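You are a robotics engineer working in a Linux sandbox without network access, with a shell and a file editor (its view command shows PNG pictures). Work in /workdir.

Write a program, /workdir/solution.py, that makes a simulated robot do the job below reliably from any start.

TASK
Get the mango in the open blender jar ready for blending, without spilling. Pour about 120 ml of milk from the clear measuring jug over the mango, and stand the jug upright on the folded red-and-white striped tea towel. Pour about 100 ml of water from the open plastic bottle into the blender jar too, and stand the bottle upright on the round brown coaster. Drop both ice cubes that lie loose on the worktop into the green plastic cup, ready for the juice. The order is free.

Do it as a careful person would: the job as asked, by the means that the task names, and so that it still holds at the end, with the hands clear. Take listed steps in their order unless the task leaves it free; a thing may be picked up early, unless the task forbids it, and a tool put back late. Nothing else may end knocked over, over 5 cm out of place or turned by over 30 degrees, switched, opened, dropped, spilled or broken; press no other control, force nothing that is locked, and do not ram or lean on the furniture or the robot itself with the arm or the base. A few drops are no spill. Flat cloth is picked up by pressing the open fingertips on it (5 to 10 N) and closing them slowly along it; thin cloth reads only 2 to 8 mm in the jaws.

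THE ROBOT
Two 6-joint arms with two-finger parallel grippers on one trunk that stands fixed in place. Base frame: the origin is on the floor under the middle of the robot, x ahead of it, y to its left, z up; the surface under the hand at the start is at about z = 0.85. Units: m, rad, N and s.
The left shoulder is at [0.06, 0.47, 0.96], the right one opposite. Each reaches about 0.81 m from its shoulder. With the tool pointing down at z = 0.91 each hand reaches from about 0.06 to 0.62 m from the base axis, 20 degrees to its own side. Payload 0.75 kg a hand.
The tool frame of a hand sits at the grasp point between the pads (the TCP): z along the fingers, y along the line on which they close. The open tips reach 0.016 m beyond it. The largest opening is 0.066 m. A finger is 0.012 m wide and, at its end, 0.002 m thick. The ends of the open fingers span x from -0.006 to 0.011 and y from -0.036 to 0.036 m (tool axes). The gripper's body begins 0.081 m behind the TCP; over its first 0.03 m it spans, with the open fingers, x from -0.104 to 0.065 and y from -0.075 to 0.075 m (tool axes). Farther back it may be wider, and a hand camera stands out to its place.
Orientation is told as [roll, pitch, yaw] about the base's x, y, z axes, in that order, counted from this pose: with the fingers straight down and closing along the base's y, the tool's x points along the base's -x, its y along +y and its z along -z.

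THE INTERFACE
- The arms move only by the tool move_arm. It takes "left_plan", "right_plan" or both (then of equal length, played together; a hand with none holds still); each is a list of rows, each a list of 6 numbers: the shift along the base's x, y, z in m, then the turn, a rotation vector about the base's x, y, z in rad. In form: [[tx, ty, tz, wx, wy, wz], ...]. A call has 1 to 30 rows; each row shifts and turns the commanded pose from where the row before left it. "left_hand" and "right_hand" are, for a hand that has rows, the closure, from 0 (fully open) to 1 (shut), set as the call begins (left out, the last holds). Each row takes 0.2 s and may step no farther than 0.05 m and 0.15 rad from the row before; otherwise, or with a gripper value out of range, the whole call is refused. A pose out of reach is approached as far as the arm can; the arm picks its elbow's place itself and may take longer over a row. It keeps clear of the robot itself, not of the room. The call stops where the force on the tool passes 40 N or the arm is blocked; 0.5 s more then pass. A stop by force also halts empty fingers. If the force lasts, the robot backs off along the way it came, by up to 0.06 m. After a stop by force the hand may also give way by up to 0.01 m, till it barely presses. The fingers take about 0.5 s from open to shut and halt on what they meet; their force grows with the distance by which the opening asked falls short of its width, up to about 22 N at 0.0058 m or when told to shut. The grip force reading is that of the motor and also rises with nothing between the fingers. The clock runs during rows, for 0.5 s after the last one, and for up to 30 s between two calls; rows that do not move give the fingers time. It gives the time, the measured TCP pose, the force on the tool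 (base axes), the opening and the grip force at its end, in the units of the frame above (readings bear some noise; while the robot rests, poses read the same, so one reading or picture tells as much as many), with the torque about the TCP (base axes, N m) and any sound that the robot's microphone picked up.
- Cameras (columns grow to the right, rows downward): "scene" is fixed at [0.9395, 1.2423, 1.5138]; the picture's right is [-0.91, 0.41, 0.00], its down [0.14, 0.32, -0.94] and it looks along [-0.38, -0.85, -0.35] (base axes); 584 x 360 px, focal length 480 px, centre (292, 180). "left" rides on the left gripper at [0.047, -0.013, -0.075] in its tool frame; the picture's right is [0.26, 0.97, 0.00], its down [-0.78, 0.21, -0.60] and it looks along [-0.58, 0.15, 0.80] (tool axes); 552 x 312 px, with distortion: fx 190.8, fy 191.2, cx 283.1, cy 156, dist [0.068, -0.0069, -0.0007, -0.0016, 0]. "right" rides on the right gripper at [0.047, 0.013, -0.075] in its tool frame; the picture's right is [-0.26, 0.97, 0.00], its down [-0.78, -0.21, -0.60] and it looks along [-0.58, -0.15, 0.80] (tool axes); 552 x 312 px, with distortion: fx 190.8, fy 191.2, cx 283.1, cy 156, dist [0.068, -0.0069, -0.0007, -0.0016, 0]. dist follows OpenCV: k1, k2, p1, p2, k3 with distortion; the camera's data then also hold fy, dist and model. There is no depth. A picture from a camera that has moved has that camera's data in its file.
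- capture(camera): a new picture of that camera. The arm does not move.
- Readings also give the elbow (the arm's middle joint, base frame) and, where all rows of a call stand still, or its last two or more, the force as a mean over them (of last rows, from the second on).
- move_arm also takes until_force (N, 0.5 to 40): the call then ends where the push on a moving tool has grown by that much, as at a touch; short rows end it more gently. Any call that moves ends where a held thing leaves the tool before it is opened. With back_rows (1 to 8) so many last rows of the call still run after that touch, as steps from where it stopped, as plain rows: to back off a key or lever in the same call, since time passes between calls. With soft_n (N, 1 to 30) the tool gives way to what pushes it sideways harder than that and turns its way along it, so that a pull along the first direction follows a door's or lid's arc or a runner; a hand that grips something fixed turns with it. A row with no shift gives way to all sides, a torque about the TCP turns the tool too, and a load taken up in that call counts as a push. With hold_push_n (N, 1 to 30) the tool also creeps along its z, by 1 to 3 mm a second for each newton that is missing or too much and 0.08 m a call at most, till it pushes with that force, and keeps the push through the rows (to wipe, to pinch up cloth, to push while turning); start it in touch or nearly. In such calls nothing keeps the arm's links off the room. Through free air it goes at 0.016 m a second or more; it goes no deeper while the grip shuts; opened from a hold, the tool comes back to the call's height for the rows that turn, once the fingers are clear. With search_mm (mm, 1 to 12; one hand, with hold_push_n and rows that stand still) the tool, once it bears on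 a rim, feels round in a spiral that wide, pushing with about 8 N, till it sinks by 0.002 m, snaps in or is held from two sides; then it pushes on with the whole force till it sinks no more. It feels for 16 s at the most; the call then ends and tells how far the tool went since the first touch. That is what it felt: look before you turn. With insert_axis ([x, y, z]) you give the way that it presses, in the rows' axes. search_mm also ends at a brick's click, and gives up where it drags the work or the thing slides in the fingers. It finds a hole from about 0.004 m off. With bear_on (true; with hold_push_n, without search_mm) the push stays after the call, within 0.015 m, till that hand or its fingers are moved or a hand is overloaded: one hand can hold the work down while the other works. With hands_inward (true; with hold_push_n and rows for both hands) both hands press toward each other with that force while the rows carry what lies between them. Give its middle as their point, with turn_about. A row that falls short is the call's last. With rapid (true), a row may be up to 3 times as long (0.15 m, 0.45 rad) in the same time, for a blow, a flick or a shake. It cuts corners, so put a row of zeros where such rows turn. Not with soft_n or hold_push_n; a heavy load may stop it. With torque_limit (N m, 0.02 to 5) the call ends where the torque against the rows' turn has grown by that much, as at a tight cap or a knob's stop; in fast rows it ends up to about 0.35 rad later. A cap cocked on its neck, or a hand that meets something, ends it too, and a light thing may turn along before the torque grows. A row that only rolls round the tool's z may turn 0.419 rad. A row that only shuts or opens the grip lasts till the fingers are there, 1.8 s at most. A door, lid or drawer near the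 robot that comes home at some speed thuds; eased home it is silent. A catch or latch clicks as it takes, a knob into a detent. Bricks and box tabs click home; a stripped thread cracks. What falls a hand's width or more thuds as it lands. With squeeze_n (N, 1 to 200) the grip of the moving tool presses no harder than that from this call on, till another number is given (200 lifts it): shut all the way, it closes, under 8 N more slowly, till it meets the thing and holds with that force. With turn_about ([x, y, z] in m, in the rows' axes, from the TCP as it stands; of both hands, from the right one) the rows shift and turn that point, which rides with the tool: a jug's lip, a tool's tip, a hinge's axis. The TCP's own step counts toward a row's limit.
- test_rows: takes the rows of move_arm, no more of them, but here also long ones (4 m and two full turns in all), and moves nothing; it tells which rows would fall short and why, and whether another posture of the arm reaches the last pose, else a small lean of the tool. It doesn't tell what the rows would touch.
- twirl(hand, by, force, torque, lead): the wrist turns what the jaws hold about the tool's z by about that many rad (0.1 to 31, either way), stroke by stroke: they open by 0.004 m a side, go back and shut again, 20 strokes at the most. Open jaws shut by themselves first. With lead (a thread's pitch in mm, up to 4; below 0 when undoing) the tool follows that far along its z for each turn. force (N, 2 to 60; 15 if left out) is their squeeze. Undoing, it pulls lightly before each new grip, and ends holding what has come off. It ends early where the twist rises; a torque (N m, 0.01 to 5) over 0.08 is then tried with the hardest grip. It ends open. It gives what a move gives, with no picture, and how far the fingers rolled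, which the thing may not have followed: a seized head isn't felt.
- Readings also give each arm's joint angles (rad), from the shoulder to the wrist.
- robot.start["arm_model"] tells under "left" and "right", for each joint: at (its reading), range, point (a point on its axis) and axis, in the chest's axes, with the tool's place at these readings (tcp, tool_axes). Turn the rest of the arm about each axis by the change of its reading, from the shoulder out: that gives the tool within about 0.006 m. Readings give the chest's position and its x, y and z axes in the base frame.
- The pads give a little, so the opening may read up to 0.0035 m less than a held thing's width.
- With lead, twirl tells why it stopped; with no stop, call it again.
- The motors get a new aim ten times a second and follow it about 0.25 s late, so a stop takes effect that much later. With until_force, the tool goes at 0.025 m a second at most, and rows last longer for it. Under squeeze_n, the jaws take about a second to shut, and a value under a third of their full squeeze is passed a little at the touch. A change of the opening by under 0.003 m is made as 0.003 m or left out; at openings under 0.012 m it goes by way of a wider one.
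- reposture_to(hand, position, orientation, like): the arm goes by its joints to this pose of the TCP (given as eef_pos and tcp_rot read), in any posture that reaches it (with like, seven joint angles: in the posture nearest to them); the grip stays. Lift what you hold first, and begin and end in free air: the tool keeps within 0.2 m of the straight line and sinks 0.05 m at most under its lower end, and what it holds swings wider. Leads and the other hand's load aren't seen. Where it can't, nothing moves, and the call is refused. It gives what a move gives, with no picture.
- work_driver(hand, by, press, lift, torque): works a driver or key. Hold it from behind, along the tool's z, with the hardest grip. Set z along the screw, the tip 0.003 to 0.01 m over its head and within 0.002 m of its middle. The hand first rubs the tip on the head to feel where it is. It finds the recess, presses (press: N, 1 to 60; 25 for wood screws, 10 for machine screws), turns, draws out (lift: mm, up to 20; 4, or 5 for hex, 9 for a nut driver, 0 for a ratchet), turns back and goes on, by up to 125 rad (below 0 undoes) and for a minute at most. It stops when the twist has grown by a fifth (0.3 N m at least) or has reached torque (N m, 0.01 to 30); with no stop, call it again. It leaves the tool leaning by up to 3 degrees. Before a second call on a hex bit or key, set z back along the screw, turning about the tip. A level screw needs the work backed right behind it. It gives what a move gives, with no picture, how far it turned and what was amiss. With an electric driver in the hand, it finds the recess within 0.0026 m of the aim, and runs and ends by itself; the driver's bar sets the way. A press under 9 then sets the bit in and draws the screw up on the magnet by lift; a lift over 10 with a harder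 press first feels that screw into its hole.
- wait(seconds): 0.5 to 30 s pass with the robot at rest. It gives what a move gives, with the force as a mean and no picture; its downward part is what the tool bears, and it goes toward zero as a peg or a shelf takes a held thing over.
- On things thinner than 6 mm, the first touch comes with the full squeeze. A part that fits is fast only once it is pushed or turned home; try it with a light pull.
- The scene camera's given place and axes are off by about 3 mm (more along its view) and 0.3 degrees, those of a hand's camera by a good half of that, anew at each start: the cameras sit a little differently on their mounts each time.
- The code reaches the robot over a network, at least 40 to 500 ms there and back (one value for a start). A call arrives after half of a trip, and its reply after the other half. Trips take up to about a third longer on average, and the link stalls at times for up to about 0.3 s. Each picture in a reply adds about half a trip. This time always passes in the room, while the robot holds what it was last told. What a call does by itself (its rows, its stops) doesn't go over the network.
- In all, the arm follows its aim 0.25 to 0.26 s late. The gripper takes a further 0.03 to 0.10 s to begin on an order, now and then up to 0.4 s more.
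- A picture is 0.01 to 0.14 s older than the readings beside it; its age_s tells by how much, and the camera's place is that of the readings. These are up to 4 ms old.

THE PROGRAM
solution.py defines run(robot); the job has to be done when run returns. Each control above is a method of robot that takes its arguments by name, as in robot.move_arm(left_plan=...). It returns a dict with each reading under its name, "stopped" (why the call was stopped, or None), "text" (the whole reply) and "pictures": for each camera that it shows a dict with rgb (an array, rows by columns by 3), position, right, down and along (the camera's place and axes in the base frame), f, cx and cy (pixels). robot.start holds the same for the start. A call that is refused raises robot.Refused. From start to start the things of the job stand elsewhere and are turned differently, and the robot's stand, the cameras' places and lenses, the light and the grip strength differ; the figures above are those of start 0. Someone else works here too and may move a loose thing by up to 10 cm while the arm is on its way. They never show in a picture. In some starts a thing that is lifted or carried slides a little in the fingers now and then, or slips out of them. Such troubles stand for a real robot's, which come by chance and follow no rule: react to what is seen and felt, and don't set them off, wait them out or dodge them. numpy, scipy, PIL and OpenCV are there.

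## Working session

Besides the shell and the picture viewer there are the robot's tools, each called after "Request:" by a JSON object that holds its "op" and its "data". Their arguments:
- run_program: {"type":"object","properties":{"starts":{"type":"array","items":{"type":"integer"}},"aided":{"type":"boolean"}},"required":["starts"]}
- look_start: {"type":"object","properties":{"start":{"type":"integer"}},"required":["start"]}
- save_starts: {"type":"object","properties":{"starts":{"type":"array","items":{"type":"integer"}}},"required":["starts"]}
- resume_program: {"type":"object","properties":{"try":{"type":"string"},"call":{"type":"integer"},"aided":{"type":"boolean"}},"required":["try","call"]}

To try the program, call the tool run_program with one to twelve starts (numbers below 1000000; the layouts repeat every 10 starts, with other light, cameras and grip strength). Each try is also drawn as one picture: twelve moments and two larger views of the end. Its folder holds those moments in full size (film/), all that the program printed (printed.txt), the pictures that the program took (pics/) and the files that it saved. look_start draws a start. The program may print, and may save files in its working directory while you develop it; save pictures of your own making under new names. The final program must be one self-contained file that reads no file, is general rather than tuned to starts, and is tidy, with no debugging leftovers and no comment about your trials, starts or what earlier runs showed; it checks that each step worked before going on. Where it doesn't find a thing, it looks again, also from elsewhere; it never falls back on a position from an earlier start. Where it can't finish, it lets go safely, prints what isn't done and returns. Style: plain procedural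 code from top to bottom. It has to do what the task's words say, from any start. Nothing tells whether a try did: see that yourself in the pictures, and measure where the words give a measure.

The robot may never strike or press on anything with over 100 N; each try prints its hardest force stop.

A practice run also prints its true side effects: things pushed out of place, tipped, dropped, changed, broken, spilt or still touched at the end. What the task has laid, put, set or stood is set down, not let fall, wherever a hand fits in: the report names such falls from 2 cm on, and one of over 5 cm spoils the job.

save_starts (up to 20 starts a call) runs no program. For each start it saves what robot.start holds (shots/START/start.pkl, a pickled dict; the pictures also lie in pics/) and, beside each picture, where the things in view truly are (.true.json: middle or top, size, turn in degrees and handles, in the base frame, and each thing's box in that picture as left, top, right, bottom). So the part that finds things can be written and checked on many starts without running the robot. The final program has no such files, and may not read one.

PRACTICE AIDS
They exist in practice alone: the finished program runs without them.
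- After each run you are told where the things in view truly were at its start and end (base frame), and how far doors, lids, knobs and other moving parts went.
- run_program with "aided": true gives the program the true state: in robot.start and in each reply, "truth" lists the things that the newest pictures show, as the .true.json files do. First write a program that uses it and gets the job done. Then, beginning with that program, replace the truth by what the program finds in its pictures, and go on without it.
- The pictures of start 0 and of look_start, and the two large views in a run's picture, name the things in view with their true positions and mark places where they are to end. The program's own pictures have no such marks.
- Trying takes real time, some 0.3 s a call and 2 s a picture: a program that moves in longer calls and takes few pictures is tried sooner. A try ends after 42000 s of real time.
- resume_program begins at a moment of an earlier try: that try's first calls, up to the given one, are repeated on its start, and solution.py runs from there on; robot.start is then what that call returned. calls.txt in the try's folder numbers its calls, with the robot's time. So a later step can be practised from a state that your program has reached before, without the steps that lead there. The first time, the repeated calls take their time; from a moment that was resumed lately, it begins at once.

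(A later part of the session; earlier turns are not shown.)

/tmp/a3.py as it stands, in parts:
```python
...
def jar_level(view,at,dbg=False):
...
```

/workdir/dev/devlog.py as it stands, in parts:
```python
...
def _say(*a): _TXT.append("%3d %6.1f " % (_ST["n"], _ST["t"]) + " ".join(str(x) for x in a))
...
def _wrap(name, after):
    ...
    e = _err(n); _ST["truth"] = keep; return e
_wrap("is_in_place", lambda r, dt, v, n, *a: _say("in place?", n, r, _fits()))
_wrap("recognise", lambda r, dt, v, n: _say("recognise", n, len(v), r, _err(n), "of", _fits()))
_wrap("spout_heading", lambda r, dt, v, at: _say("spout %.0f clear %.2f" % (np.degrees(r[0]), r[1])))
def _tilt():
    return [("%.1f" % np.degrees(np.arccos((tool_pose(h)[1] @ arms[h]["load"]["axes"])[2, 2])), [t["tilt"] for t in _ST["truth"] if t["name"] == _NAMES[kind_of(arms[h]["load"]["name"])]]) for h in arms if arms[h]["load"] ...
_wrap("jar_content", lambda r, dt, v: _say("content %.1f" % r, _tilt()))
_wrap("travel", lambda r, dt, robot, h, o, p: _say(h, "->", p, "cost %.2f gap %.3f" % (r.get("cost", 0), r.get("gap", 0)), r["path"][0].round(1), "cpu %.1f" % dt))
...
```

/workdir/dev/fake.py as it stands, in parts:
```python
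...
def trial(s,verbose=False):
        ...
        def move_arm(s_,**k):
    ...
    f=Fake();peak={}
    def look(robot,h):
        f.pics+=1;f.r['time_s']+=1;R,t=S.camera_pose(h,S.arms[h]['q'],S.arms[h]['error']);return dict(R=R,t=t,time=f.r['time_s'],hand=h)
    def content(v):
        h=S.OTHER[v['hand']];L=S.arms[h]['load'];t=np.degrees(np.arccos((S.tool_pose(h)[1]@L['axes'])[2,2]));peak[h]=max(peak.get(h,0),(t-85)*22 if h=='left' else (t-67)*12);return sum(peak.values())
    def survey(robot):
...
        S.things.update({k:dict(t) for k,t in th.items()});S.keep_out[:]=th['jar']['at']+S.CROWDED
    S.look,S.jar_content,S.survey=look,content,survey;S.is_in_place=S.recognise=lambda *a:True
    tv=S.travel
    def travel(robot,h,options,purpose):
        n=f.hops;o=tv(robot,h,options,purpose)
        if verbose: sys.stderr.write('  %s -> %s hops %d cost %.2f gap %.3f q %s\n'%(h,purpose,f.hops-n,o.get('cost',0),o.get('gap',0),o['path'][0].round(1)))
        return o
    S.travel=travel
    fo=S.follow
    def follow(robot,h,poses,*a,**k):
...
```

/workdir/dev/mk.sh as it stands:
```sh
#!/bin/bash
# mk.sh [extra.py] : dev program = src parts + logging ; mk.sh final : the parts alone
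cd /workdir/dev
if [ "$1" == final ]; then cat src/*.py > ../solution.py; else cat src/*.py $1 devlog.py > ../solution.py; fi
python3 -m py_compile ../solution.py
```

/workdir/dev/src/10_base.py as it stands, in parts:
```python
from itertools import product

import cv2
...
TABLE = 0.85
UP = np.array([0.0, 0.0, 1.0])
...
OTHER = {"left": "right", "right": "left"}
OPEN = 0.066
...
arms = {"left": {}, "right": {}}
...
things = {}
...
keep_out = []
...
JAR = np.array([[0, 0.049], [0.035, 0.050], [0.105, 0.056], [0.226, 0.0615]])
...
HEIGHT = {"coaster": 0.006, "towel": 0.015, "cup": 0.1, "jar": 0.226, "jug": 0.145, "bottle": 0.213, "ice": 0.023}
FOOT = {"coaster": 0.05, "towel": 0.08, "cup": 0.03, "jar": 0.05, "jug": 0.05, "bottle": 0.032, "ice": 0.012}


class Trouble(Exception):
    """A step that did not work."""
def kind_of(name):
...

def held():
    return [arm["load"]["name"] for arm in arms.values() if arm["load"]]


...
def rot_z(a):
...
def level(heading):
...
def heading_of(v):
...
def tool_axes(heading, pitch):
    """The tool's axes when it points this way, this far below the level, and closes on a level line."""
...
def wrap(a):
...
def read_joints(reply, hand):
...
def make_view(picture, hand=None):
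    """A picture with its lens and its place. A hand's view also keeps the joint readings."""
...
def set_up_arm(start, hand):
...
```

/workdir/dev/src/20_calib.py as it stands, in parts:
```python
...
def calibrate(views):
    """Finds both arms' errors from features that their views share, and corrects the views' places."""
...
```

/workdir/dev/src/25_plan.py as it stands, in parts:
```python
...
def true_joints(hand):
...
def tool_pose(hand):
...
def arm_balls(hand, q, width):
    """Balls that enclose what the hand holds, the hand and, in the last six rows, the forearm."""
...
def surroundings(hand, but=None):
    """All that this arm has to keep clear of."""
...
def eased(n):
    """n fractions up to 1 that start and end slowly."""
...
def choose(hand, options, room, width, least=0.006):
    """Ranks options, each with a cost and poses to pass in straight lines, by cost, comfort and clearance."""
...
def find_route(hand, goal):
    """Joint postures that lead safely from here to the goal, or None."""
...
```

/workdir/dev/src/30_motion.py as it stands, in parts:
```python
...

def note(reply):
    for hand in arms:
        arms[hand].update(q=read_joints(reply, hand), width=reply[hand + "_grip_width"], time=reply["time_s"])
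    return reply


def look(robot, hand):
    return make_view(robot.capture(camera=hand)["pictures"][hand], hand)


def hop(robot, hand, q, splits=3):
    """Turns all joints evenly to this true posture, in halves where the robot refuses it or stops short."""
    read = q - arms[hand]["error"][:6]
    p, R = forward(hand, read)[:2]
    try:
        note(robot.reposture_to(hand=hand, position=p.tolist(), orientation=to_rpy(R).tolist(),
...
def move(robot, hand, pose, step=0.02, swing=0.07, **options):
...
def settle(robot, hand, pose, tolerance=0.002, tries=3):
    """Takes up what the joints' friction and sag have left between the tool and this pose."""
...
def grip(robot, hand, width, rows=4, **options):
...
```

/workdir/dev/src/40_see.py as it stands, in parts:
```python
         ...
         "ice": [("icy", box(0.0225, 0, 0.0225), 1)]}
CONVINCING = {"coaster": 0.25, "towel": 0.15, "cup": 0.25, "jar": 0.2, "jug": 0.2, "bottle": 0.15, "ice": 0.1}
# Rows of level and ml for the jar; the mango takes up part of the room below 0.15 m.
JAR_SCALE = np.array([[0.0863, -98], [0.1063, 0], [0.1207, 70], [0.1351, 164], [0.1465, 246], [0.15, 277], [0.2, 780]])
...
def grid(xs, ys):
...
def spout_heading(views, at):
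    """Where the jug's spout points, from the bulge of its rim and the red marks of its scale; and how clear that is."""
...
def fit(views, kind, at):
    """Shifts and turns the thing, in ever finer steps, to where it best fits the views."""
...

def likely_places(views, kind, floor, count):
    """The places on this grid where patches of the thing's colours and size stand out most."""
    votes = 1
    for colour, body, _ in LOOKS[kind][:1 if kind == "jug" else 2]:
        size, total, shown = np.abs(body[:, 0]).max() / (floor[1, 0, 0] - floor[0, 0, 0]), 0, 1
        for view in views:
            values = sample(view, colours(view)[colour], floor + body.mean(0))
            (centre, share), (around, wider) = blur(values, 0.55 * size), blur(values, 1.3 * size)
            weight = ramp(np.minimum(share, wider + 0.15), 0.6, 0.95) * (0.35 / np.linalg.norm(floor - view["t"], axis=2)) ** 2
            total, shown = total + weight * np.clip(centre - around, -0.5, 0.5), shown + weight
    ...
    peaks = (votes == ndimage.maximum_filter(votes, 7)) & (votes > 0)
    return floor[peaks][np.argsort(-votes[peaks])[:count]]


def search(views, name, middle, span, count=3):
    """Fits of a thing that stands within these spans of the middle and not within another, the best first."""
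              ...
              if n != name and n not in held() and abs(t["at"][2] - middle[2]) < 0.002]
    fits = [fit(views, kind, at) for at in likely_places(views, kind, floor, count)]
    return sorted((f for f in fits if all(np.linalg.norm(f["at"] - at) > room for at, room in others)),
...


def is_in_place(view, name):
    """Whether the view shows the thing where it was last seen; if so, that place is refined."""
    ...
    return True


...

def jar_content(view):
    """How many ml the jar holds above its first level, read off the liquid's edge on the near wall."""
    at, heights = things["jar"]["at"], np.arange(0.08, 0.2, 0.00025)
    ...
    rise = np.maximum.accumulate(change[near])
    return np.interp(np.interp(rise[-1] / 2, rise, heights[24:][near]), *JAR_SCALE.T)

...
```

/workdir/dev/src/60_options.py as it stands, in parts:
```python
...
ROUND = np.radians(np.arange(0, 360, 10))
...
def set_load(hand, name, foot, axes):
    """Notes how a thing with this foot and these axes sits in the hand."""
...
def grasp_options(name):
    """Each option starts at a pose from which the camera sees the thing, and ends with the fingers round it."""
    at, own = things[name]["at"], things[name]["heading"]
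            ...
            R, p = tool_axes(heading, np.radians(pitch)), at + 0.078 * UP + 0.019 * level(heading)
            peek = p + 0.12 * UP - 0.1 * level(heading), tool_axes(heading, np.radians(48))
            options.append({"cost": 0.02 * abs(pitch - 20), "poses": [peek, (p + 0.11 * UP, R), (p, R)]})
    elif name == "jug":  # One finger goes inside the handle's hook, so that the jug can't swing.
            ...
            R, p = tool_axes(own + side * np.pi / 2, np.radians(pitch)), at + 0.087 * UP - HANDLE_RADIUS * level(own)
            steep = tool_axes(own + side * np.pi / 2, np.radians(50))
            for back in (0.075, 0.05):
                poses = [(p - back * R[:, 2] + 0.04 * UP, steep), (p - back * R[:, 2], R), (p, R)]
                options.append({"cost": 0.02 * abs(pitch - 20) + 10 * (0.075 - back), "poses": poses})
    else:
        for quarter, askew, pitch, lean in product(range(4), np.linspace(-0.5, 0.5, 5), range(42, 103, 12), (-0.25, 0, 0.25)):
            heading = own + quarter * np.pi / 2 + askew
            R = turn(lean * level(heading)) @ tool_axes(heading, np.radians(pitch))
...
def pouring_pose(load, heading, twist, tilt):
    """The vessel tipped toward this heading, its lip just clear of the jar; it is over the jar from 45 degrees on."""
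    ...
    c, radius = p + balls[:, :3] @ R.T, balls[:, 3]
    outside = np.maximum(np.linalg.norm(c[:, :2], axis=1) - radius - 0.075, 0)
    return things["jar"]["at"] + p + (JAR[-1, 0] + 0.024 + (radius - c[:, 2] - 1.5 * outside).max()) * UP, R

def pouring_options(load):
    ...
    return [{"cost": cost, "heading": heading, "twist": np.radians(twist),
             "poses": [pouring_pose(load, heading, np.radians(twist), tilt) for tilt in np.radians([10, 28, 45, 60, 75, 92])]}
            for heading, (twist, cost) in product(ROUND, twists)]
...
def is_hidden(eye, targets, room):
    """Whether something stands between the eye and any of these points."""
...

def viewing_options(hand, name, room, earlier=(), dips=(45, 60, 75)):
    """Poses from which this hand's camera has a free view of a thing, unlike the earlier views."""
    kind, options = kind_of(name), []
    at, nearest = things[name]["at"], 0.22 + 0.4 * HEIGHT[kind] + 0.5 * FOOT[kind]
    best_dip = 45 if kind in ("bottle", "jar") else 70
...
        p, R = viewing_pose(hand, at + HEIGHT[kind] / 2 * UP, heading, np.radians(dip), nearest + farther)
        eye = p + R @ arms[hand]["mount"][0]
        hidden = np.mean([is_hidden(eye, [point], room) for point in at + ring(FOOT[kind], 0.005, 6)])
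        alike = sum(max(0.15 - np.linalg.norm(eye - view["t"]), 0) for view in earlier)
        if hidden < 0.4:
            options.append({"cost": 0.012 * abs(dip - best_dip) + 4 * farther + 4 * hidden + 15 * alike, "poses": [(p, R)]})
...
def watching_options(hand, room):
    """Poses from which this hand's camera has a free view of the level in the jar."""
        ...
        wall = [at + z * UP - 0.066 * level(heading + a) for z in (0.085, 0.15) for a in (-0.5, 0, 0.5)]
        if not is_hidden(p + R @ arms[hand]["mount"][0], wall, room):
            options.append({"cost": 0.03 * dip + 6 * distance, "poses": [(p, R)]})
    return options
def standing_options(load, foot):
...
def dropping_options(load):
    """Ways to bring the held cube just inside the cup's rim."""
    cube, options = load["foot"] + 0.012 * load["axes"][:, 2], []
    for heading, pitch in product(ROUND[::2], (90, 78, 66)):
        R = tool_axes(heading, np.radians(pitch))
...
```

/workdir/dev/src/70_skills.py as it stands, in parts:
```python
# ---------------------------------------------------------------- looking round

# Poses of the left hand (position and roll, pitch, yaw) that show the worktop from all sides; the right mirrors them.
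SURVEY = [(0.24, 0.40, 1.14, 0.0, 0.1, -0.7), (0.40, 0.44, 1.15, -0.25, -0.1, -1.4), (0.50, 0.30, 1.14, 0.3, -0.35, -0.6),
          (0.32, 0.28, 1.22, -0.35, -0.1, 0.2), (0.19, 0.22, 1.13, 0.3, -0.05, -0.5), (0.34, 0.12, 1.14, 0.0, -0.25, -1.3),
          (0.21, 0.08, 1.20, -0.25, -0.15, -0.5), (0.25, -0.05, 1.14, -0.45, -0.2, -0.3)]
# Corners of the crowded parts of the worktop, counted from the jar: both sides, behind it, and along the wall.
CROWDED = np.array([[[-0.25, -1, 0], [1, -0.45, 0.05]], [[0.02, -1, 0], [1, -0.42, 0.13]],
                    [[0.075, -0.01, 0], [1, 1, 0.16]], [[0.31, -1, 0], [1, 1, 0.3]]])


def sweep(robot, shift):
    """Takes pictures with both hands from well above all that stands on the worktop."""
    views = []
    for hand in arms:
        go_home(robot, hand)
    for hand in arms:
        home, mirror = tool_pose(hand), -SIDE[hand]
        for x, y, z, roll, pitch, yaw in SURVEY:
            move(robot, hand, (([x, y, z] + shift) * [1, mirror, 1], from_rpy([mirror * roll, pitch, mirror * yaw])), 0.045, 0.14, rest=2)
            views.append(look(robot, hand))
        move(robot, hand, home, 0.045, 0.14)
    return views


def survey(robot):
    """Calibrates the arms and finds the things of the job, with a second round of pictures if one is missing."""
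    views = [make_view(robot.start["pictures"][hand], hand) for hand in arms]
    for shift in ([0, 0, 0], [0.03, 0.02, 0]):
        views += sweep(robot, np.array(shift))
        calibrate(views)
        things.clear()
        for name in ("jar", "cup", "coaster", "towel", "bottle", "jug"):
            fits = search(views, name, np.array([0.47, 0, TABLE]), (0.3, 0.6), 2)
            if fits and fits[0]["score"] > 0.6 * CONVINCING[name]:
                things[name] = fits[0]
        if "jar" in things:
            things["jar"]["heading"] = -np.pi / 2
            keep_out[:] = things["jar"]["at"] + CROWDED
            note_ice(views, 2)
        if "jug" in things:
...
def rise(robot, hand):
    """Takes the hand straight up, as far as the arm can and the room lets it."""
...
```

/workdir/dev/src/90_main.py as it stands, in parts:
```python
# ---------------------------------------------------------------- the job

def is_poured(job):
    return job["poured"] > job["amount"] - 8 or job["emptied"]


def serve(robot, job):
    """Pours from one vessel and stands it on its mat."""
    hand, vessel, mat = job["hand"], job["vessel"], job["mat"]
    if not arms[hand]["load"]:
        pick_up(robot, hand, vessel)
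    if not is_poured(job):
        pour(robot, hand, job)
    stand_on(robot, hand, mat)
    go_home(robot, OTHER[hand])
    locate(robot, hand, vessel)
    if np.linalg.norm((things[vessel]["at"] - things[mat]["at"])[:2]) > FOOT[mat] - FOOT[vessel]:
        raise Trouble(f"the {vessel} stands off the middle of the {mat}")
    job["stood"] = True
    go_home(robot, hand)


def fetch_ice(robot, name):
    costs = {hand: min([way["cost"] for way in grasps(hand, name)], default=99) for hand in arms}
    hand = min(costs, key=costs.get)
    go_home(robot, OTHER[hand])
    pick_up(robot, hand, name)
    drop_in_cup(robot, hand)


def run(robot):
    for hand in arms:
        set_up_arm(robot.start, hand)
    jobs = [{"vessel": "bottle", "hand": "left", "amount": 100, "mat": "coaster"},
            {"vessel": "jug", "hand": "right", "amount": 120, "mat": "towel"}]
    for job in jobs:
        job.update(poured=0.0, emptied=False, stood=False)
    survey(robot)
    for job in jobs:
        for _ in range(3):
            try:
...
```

```bash
cd /workdir/dev; export OMP_NUM_THREADS=1 OPENBLAS_NUM_THREADS=1
python3 - <<'E'
def sub(f,*pairs):
    s=open(f).read()
    for a,b in pairs:
        assert s.count(a)==1,(f,a,s.count(a))
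        s=s.replace(a,b)
    open(f,'w').write(s)
def cut(f,a,b,new):
    s=open(f).read();i=s.index(a);j=s.index(b,i) if b else len(s)
    open(f,'w').write(s[:i]+new+s[j:])
open('/workdir/dev/ed.py','w').write('''def sub(f,*pairs):
    s=open(f).read()
    for a,b in pairs:
        assert s.count(a)==1,(f,a,s.count(a))
        s=s.replace(a,b)
    open(f,'w').write(s)
def cut(f,a,b,new):
    s=open(f).read();i=s.index(a);j=s.index(b,i) if b else len(s)
    open(f,'w').write(s[:i]+new+s[j:])
''')
sub('src/10_base.py',('''"bottle": 0.032, "ice": 0.012}
''','''"bottle": 0.032, "ice": 0.012}
# For what is picked up: the opening on the way in, the squeeze, and the least and greatest width of a good hold.
HOLDS = {"bottle": (OPEN, 200, 0.044, 0.064), "jug": (0.038, 200, 0.004, 0.014), "ice": (0.046, 11, 0.017, 0.029)}
'''),('''def held():
''','''def cubes():
    return [name for name in things if kind_of(name) == "ice"]


def held():
'''))
cut('src/30_motion.py','def note(reply)','def look(','''def note(reply):
    """Takes over the readings of a reply, and checks that the hands still hold what they should."""
    for hand, arm in arms.items():
        arm.update(q=read_joints(reply, hand), width=reply[hand + "_grip_width"], time=reply["time_s"])
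    for hand, arm in arms.items():
        load = arm["load"]
        if load and arm["width"] < HOLDS[kind_of(load["name"])][2]:
            p, R = tool_pose(hand)
            things[load["name"]]["at"] = np.r_[(p + R @ load["foot"])[:2], TABLE]
            arm["load"] = None
            raise Trouble(f"the {load['name']} slipped from the fingers")
    return reply


''')
cut('src/40_see.py','def is_in_place(','def jar_content(','''def is_in_place(view, name, refine=True):
    """Whether the view shows the thing where it was last seen."""
    thing, kind = things[name], kind_of(name)
    found = fit([view], kind, thing["at"])
    if found["score"] < CONVINCING[kind] or np.linalg.norm(found["at"] - thing["at"]) > 0.015:
        return False
    if refine:
        thing["at"] = found["at"]
    return True


def recognise(views, name, with_spout=False):
    """Searches the views for a thing that may have been moved; notes its place and tells whether that is sure."""
    thing, kind = things[name], kind_of(name)
    fits = [f for f in search(views, name, thing["at"], (0.14, 0.14)) if f["score"] > CONVINCING[kind]]
    if not fits:
        return False
    found, sure = fits[0], len(views) > 1 or np.linalg.norm(fits[0]["at"] - thing["at"]) < 0.015
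    if kind in ("jar", "jug"):
        found["heading"] = thing["heading"]
    if with_spout:
        found["heading"], clearness = spout_heading(views, found["at"])
        sure = sure and clearness > 0.3 and (len(views) > 1 or abs(wrap(found["heading"] - thing["heading"])) < 0.1)
    thing.update(found)
    return sure


''')
sub('src/40_see.py',('''def jar_content(view):
    """How many ml the jar holds above its first level, read off the liquid's edge on the near wall."""''','''def jar_level(view):
    """How high the liquid stands in the jar, read off its edge on the near wall."""'''),
('''    return np.interp(np.interp(rise[-1] / 2, rise, heights[24:][near]), *JAR_SCALE.T)''','''    return np.interp(rise[-1] / 2, rise, heights[24:][near])'''),
('"towel": 0.15, "cup": 0.25, "jar": 0.2, "jug": 0.2, "bottle": 0.15, "ice": 0.1}','"towel": 0.15, "cup": 0.15, "jar": 0.2, "jug": 0.2, "bottle": 0.15, "ice": 0.12}'))
cut('src/60_options.py','''            steep = tool_axes''','''    else:
        for quarter''','''            for back in (0.075, 0.05):
                options.append({"cost": 0.02 * abs(pitch - 20) + 10 * (0.075 - back), "poses": [(p - back * R[:, 2], R), (p, R)]})
''')
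sub('src/60_options.py',('"""Each option starts at a pose from which the camera sees the thing, and ends with the fingers round it."""','"""Ways to bring the open fingers round a thing."""'),
('''            peek = p + 0.12 * UP - 0.1 * level(heading), tool_axes(heading, np.radians(48))
''','''            peek = p + 0.12 * UP - 0.1 * level(heading), tool_axes(heading, np.radians(48))
'''),
('''             "poses": [pouring_pose(load, heading, np.radians(twist), tilt) for tilt in np.radians([10, 28, 45, 60, 75, 92])]}''',
 '''             "poses": [pouring_pose(load, heading, np.radians(twist), tilt) for tilt in np.radians([10, 28, 45, 60, 75, 92])]}'''),
('''    outside = np.maximum(np.linalg.norm(c[:, :2], axis=1) - radius - 0.075, 0)
    return things["jar"]["at"] + p + (JAR[-1, 0] + 0.024 + (radius - c[:, 2] - 1.5 * outside).max()) * UP, R''',
'''    beside = np.maximum(np.linalg.norm(c[:, :2], axis=1) - radius - 0.075, 0) * np.interp(np.degrees(tilt), [10, 45], [0, 1.5])
    return things["jar"]["at"] + p + (JAR[-1, 0] + 0.024 + (radius - c[:, 2] - beside).max()) * UP, R'''),
('''def viewing_options(hand, name, room, earlier=(), dips=(45, 60, 75)):
    """Poses from which this hand's camera has a free view of a thing, unlike the earlier views."""
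    kind, options = kind_of(name), []
    at, nearest = things[name]["at"], 0.22 + 0.4 * HEIGHT[kind] + 0.5 * FOOT[kind]
    best_dip = 45 if kind in ("bottle", "jar") else 70
    for heading, dip, farther in product(ROUND[::2], dips, (0, 0.07, 0.16, 0.26)):''','''def viewing_options(hand, kind, at, room, earlier):
    """Poses from which this hand's camera has a free view of a thing, unlike the earlier views."""
    options, nearest = [], 0.22 + 0.4 * HEIGHT[kind] + 0.5 * FOOT[kind]
    best_dip = 45 if kind in ("bottle", "jar") else 70
    for heading, dip, farther in product(ROUND[::2], (25, 35, 45, 60, 75), (0, 0.07, 0.16, 0.26)):'''),
('''        if not is_hidden(p + R @ arms[hand]["mount"][0], wall, room):
            options.append({"cost": 0.03 * dip + 6 * distance, "poses": [(p, R)]})''','''        eye = p + R @ arms[hand]["mount"][0]
        if not is_hidden(eye, wall, room):
            foot_hidden = is_hidden(eye, [at + 0.02 * UP - 0.066 * level(heading)], room)
            options.append({"cost": 0.03 * dip + 6 * distance + foot_hidden, "poses": [(p, R)]})'''),
('product(ROUND[::2], (90, 78, 66))','product(ROUND[::2], (90, 78, 66, 56))'))
open('src/70_skills.py','w').write('''
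# ---------------------------------------------------------------- looking round

# Postures in which either hand's camera shows the worktop from all sides, from well above all that stands on it.
SURVEY = np.array([[0.40, -0.45, 1.74, -0.03, 1.94, -0.31], [0.01, 0.14, 1.12, 0.16, 2.11, -1.34],
                   [0.48, 0.15, 1.17, -0.26, 1.43, -0.08], [0.51, -0.21, 1.29, 0.20, 1.75, 0.76],
                   [1.27, -0.14, 1.53, -0.26, 1.92, 0.70], [0.85, 0.20, 1.07, 0.11, 1.65, -0.43],
                   [1.15, 0.14, 0.94, 0.11, 1.79, 0.67], [1.17, 0.45, 0.73, 0.15, 1.49, 0.85]])
# Corners of the crowded parts of the worktop, counted from the jar: both sides, behind it, and along the wall.
CROWDED = np.array([[[-0.25, -1, 0], [1, -0.45, 0.05]], [[0.02, -1, 0], [1, -0.42, 0.13]],
                    [[0.075, -0.01, 0], [1, 1, 0.16]], [[0.31, -1, 0], [1, 1, 0.3]]])
WORKTOP = np.array([0.47, 0, TABLE])


def go_home(robot, hand):
    goal = arms[hand]["home"] + arms[hand]["error"][:6]
    if np.abs(true_joints(hand) - goal).max() > 0.1:
        travel(robot, hand, [{"path": [goal]}], "its rest")


def survey(robot):
    """Calibrates the arms and finds the things of the job, with a second round of pictures if one is missing."""
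    views = [make_view(robot.start["pictures"][hand], hand) for hand in arms]
    names = ("jar", "cup", "coaster", "towel", "bottle", "jug")
    for offset in (0, [-0.12, 0, -0.05, 0, -0.1, 0.4]):
        for hand, arm in arms.items():
            for posture in SURVEY + offset:
                hop(robot, hand, posture + arm["error"][:6])
                views.append(look(robot, hand))
            hop(robot, hand, arm["home"] + arm["error"][:6])
        calibrate(views)
        things.clear()
        for name in names:
            fits = search(views, name, WORKTOP, (0.3, 0.6), 2)
            if fits and fits[0]["score"] > CONVINCING[name]:
                things[name] = fits[0]
        if len(things) == len(names):
            break
    if "jar" in things:
        things["jar"]["heading"] = -np.pi / 2
        keep_out[:] = things["jar"]["at"] + CROWDED
    if "jug" in things:
        things["jug"]["heading"] = spout_heading(views, things["jug"]["at"])[0]
    note_ice(search(views, "ice", WORKTOP - [0.08, 0, 0], (0.2, 0.45), 8))


def note_ice(fits):
    """Notes the convincing ones among these fits as ice cubes, unless they are known already."""
    for found in fits:
        if found["score"] > CONVINCING["ice"] and all(np.linalg.norm(found["at"] - things[n]["at"]) > 0.02 for n in cubes()):
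            things[next(name for name in map("ice cube {}".format, count(1)) if name not in things)] = found


def view_of(robot, hand, name, at=None, earlier=()):
    """Takes the hand to where it sees a thing well, or else a place where it may be, and gives the picture."""
    at = things[name]["at"] if at is None else at
    options = viewing_options(hand, kind_of(name), at, surroundings(hand, name), earlier)
    travel(robot, hand, choose(hand, options, surroundings(hand), OPEN, 0.035), f"a view of the {name}")
    return look(robot, hand)


def locate(robot, hand, name, with_spout=False):
    """Looks at a thing afresh, from more sides where one view leaves a doubt."""
    views = []
    for _ in range(5):
        views.append(view_of(robot, hand, name, earlier=views))
        if recognise(views[-3:], name, with_spout):
            return
    raise Trouble(f"the {name} isn't found")


def search_for_ice(robot):
    """Looks over the worktop from near by, part by part, till an ice cube shows."""
    for x, y in product((-0.16, 0), (0.1, 0.28, 0.46, -0.08, -0.26)):
        spot, hand = WORKTOP + [x, y, 0], "left" if y > 0 else "right"
        go_home(robot, OTHER[hand])
        with suppress(Trouble):
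            note_ice(search([view_of(robot, hand, "ice", spot)], "ice", spot, (0.13, 0.13), 4))
        if cubes():
            return
    raise Trouble("no ice cube is found")


# ---------------------------------------------------------------- taking and putting down

def pass_through(robot, hand, poses):
    for pose in poses:
        move(robot, hand, pose, 0.015)
        settle(robot, hand, pose)


def grasps(hand, name):
    return choose(hand, grasp_options(name), surroundings(hand, name), HOLDS[kind_of(name)][0], -0.004)


def pick_up(robot, hand, name):
    """Finds a thing, checks from close by that it is still there, grasps it and lifts it a little."""
    opening, squeeze, least, greatest = HOLDS[kind_of(name)]
    for _ in range(4):
        go_home(robot, OTHER[hand])
        locate(robot, hand, name, with_spout=name == "jug")
        planned, way = things[name]["at"], travel(robot, hand, grasps(hand, name), f"the {name}")
        view = view_of(robot, OTHER[hand], name) if name == "jug" else look(robot, hand)
        if not is_in_place(view, name, refine=view["hand"] == hand):
            recognise([view], name)
            continue
        poses = [(p + things[name]["at"] - planned, R) for p, R in way["poses"]]
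        grip(robot, hand, opening, rows=1)
        pass_through(robot, hand, poses[1:])
        grip(robot, hand, 0, rows=6, squeeze_n=squeeze)
        if least < arms[hand]["width"] < greatest:
            set_load(hand, name, things[name]["at"], rot_z(things[name]["heading"]))
            p, R = tool_pose(hand)
            return pass_through(robot, hand, [(p + 0.04 * UP, R)])
        grip(robot, hand, opening)
        pass_through(robot, hand, poses[-2::-1])
        grip(robot, hand, OPEN)
    raise Trouble(f"the {name} can't be grasped")


def lower_to_touch(robot, hand, pose):
    """Lowers the load toward this pose in short steps, till something bears it."""
    move(robot, hand, (pose[0] + 0.04 * UP, pose[1]), 0.01)
    heights, pushes = [tool_pose(hand)[0][2]], []
    while heights[-1] > pose[0][2] - 0.03 and len(heights) < 25:
        reply = note(robot.move_arm(**{hand + "_plan": [[0, 0, -0.004, 0, 0, 0], [0.0] * 6]}))
        heights.append(tool_pose(hand)[0][2])
        pushes.append(reply[hand + "_force"][2])
        if len(pushes) > 2:
            last, both = heights[-2] - heights[-1], heights[-3] - heights[-1]
            if both < 0.003 or last < 0.002 and pushes[-1] > np.median(pushes) + 5:
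                return True
    return False


def set_down(robot, hand, way):
    """Stands the held thing below where it hovers, lets go and draws the hand away."""
    load = arms[hand]["load"]
    settle(robot, hand, way["poses"][0])
    if not lower_to_touch(robot, hand, way["poses"][1]):
        pass_through(robot, hand, way["poses"][:1])
        raise Trouble(f"nothing bears the {load['name']}")
    grip(robot, hand, HOLDS[kind_of(load["name"])][0])
    p, R = tool_pose(hand)
    things[load["name"]].update(at=way["foot"], heading=heading_of(R @ load["axes"][:, 0]))
    arms[hand]["load"] = None
    for point, _ in way["poses"][2:]:
        move(robot, hand, (point + p - way["poses"][1][0], R), 0.012)
    grip(robot, hand, OPEN)


def stand_on(robot, hand, mat):
    """Stands the held vessel on the middle of a mat, which the other hand watches."""
    watcher, load = OTHER[hand], arms[hand]["load"]
    for _ in range(4):
        go_home(robot, watcher)
        options = standing_options(load, things[mat]["at"] + HEIGHT[mat] * UP)
        way = travel(robot, hand, choose(hand, options, surroundings(hand), load["width"]), f"the {mat}")
        if is_in_place(view_of(robot, watcher, mat), mat, refine=False):
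            return set_down(robot, hand, way)
        locate(robot, watcher, mat)
    raise Trouble(f"the {mat} doesn't stay in its place")


def put_back(robot, hand):
    """Stands what the hand holds on the worktop, as near as can be to where it was taken from."""
    load = arms[hand]["load"]
    go_home(robot, OTHER[hand])
    options = [dict(option, cost=20 * np.linalg.norm(shift))
               for shift in grid([0, 0.05], [-0.05, 0, 0.05]).reshape(-1, 3)
               for option in standing_options(load, things[load["name"]]["at"] + shift)]
    set_down(robot, hand, travel(robot, hand, choose(hand, options, surroundings(hand), load["width"]), "a free place"))


def drop_in_cup(robot, hand):
    """Lets the held cube go inside the cup's rim."""
    load = arms[hand]["load"]
    for _ in range(4):
        go_home(robot, OTHER[hand])
        planned = things["cup"]["at"]
        way = travel(robot, hand, choose(hand, dropping_options(load), surroundings(hand, "cup"), load["width"]), "the cup")
        if is_in_place(look(robot, hand), "cup"):
            poses = [(p + things["cup"]["at"] - planned, R) for p, R in way["poses"]]
            pass_through(robot, hand, poses[1:])
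            arms[hand]["load"] = None
            del things[load["name"]]
            grip(robot, hand, 0.034)
            pass_through(robot, hand, poses[-2::-1])
            return grip(robot, hand, OPEN)
        locate(robot, OTHER[hand], "cup")
    raise Trouble("the cup doesn't stay in its place")


# ---------------------------------------------------------------- pouring

# For each vessel, in degrees: a tilt at which nothing runs yet, the steepest, the longest step; and the ml per degree.
TILTS = {"bottle": (68, 102, 2.0, 22), "jug": (46, 88, 3.5, 13)}


def get_ready_to_pour(robot, hand):
    """Brings the vessel above the jar and the other hand to where it sees the level; gives the way to pour."""
    watcher, load = OTHER[hand], arms[hand]["load"]
    for _ in range(3):
        go_home(robot, watcher)
        for way in choose(hand, pouring_options(load), surroundings(hand), load["width"]):
            room = surroundings(watcher)
            room["balls"] = np.vstack([arm_balls(hand, q, load["width"])[0] for q in way["path"][::2]])
            places = choose(watcher, watching_options(watcher, room), room, OPEN, 0.02)
            if places and find_route(hand, way["path"][0]):
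                break
        else:
            raise Trouble(f"there is no room to pour from the {load['name']}")
        travel(robot, hand, [way], "the jar")
        if is_in_place(view_of(robot, watcher, "jar"), "jar", refine=False):
            travel(robot, watcher, places, "a view of the level")
            if is_in_place(look(robot, watcher), "jar"):
                return way
        locate(robot, watcher, "jar")
    raise Trouble("the jar doesn't stay in its place")


def tip(robot, hand, way, start, end, pace, rest=1):
    """Tips the vessel from one tilt to another, by about pace degrees a row."""
    tilts = np.radians(start + (end - start) * eased(int(abs(end - start) / pace) + 2))
    follow(robot, hand, [pouring_pose(arms[hand]["load"], way["heading"], way["twist"], t) for t in tilts], rest)


def pour(robot, job, others):
    """Pours what is still missing of the job's amount and keeps count; others is what the other jobs have added."""
    hand, watcher = job["hand"], OTHER[job["hand"]]
    way = get_ready_to_pour(robot, hand)
    tilt, steepest, longest, ml_per_degree = TILTS[job["vessel"]]
    height = jar_level(look(robot, watcher))
    bias = np.clip(height - np.interp(others + job["poured"], *JAR_SCALE.T[::-1]), -0.006, 0.006)
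    zero = np.interp(height - bias, *JAR_SCALE.T) - job["poured"]

    def measure():
        job["poured"] = float(np.interp(jar_level(look(robot, watcher)) - bias, *JAR_SCALE.T) - zero)

    now = 10
    try:
        while job["poured"] < job["amount"] - 6 and tilt < steepest:
            tip(robot, hand, way, now, tilt, 2.2)
            now, then = tilt, 0.0
            while tilt < steepest:
                before = job["poured"]
                measure()
                rate, then = max(job["poured"] - before, 0) / (arms[hand]["time"] - then), arms[hand]["time"]
                if job["poured"] + 1.8 * rate > job["amount"]:
                    break
                tilt += np.clip(0.55 * (job["amount"] + 8 - job["poured"] - 4 * rate) / ml_per_degree, 0, longest)
                tip(robot, hand, way, now, tilt, 0.7, rest=3)
                now = tilt
            tip(robot, hand, way, now, tilt - 9, 3, rest=8)
            now = tilt - 9
            measure()
    finally:
        if arms[hand]["load"]:
            tip(robot, hand, way, now, 10, 2.5)
    measure()
    job["tipped fully"] = tilt >= steepest

''')
open('src/90_main.py','w').write('''
# ---------------------------------------------------------------- the job

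def need(*names):
    for name in names:
        if name not in things:
            raise Trouble(f"the {name} isn't found")


def is_poured(job):
    return job["poured"] > job["amount"] - 8


def serve(robot, job, others):
    """Pours from one vessel, stands it on its mat and checks how it stands."""
    hand, vessel, mat = job["hand"], job["vessel"], job["mat"]
    need(vessel, mat, "jar")
    if not arms[hand]["load"]:
        pick_up(robot, hand, vessel)
    if not (is_poured(job) or job["tipped fully"]):
        pour(robot, job, others)
    stand_on(robot, hand, mat)
    go_home(robot, OTHER[hand])
    locate(robot, hand, vessel)
    if np.linalg.norm((things[vessel]["at"] - things[mat]["at"])[:2]) > FOOT[mat] - FOOT[vessel]:
        raise Trouble(f"the {vessel} stands off the middle of the {mat}")
    job["stood"] = True


def ice_effort(hand, name):
    """How hard it is for this hand to take a cube and to reach the cup."""
    load = {"foot": np.zeros(3), "axes": np.eye(3)}
    ways = grasps(hand, name), choose(hand, dropping_options(load), surroundings(hand, "cup"), OPEN)
    return sum(options[0]["cost"] if options else 99 for options in ways)


def fetch_ice(robot):
    """Takes one more cube to the cup."""
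    need("cup")
    hand = next((hand for hand in arms if arms[hand]["load"]), None)
    if hand is None:
        if not cubes():
            search_for_ice(robot)
        hand, name = min(product(arms, cubes()), key=lambda pair: ice_effort(*pair))
        try:
            pick_up(robot, hand, name)
        except Trouble:
            del things[name]
            raise
    drop_in_cup(robot, hand)


def persist(robot, step, *arguments):
    """Tries a step up to four times and tells whether it worked; either way it leaves the hands empty if it can."""
    for _ in range(4):
        try:
            step(robot, *arguments)
            return True
        except Trouble as trouble:
            print(f"Trouble: {trouble}.")
            for hand, arm in arms.items():
                if not arm["load"]:
                    grip(robot, hand, OPEN)
    for hand, arm in arms.items():
        if arm["load"]:
            with suppress(Trouble):
                put_back(robot, hand)
    return False


def run(robot):
    for hand in arms:
        set_up_arm(robot.start, hand)
    jobs = [{"liquid": "water", "amount": 100, "vessel": "bottle", "mat": "coaster", "hand": "left"},
            {"liquid": "milk", "amount": 120, "vessel": "jug", "mat": "towel", "hand": "right"}]
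    undone, in_jar = [], 0.0
    persist(robot, survey)
    for job in jobs:
        job.update({"poured": 0.0, "tipped fully": False, "stood": False})
        persist(robot, serve, job, in_jar)
        in_jar += job["poured"]
        print(f"Poured {job['poured']:.0f} ml of {job['liquid']}.")
        if not is_poured(job):
            undone.append(f"pouring {job['amount']} ml of {job['liquid']}")
        if not job["stood"]:
            undone.append(f"standing the {job['vessel']} on the {job['mat']}")
    for cube in ("first", "second"):
        if not persist(robot, fetch_ice):
            undone.append(f"dropping the {cube} ice cube into the cup")
    for hand in arms:
        persist(robot, go_home, hand)
    print("Not done: " + "; ".join(undone) + "." if undone else "Done.")
''')
sub('src/10_base.py',("from itertools import product\n","from contextlib import suppress\nfrom itertools import count, product\n"))
sub('fake.py',("peak[h]=max(peak.get(h,0),(t-85)*22 if h=='left' else (t-67)*12);return sum(peak.values())","peak[h]=max(peak.get(h,0),(t-85)*22 if h=='left' else (t-67)*12);return np.interp(sum(peak.values()),*S.JAR_SCALE.T[::-1])"),
("        if s==0:S.sweep(robot,np.zeros(3));S.sweep(robot,np.array([.03,.02,0]))\n",""),("S.jar_content","S.jar_level"),("lambda *a:True","lambda *a,**k:True"))
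sub('devlog.py',('_wrap("jar_content", lambda r, dt, v: _say("content %.1f" % r, _tilt()))','_wrap("jar_level", lambda r, dt, v: _say("level %.1f" % (r * 1000), _tilt()))'),
('lambda r, dt, v, n, *a: _say("in place?"','lambda r, dt, v, n, *a, **k: _say("in place?"'),('lambda r, dt, v, n: _say("recognise"','lambda r, dt, v, n, *a: _say("recognise"'))
E
sed -i 's/def likely_places(views, kind, floor, count)/def likely_places(views, kind, floor, most)/; s/\[:count\]\]/[:most]]/; s/middle, span, count=3/middle, span, most=3/; s/kind, floor, count)\]/kind, floor, most)]/' src/40_see.py; grep -n count src/40_see.py
python3 fake.py 0 10; ./mk.sh
```

```text
11:# What each thing looks like: convex parts, each with its colour and the height up to which its outline counts.
0 jug [-0.17 -0.26] handle 98 hops 53 pics 58 t 5 
1 jug [-0.2  -0.31] handle 84 hops 48 pics 58 t 6 
2 jug [-0.15 -0.25] handle 158 hops 55 pics 58 t 4 
3 jug [-0.17 -0.22] handle -31 hops 53 pics 58 t 5 
4 jug [-0.17 -0.25] handle 97 hops 49 pics 58 t 5 
5 jug [-0.14 -0.26] handle -40 hops 47 pics 58 t 5 
6 jug [-0.15 -0.21] handle 173 hops 50 pics 58 t 5 
7 jug [-0.17 -0.28] handle 130 hops 53 pics 58 t 5 
8 jug [-0.18 -0.3 ] handle -9 hops 52 pics 58 t 5 
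9 jug [-0.14 -0.29] handle 124 hops 58 pics 58 t 5 
0 of 10 had trouble
```

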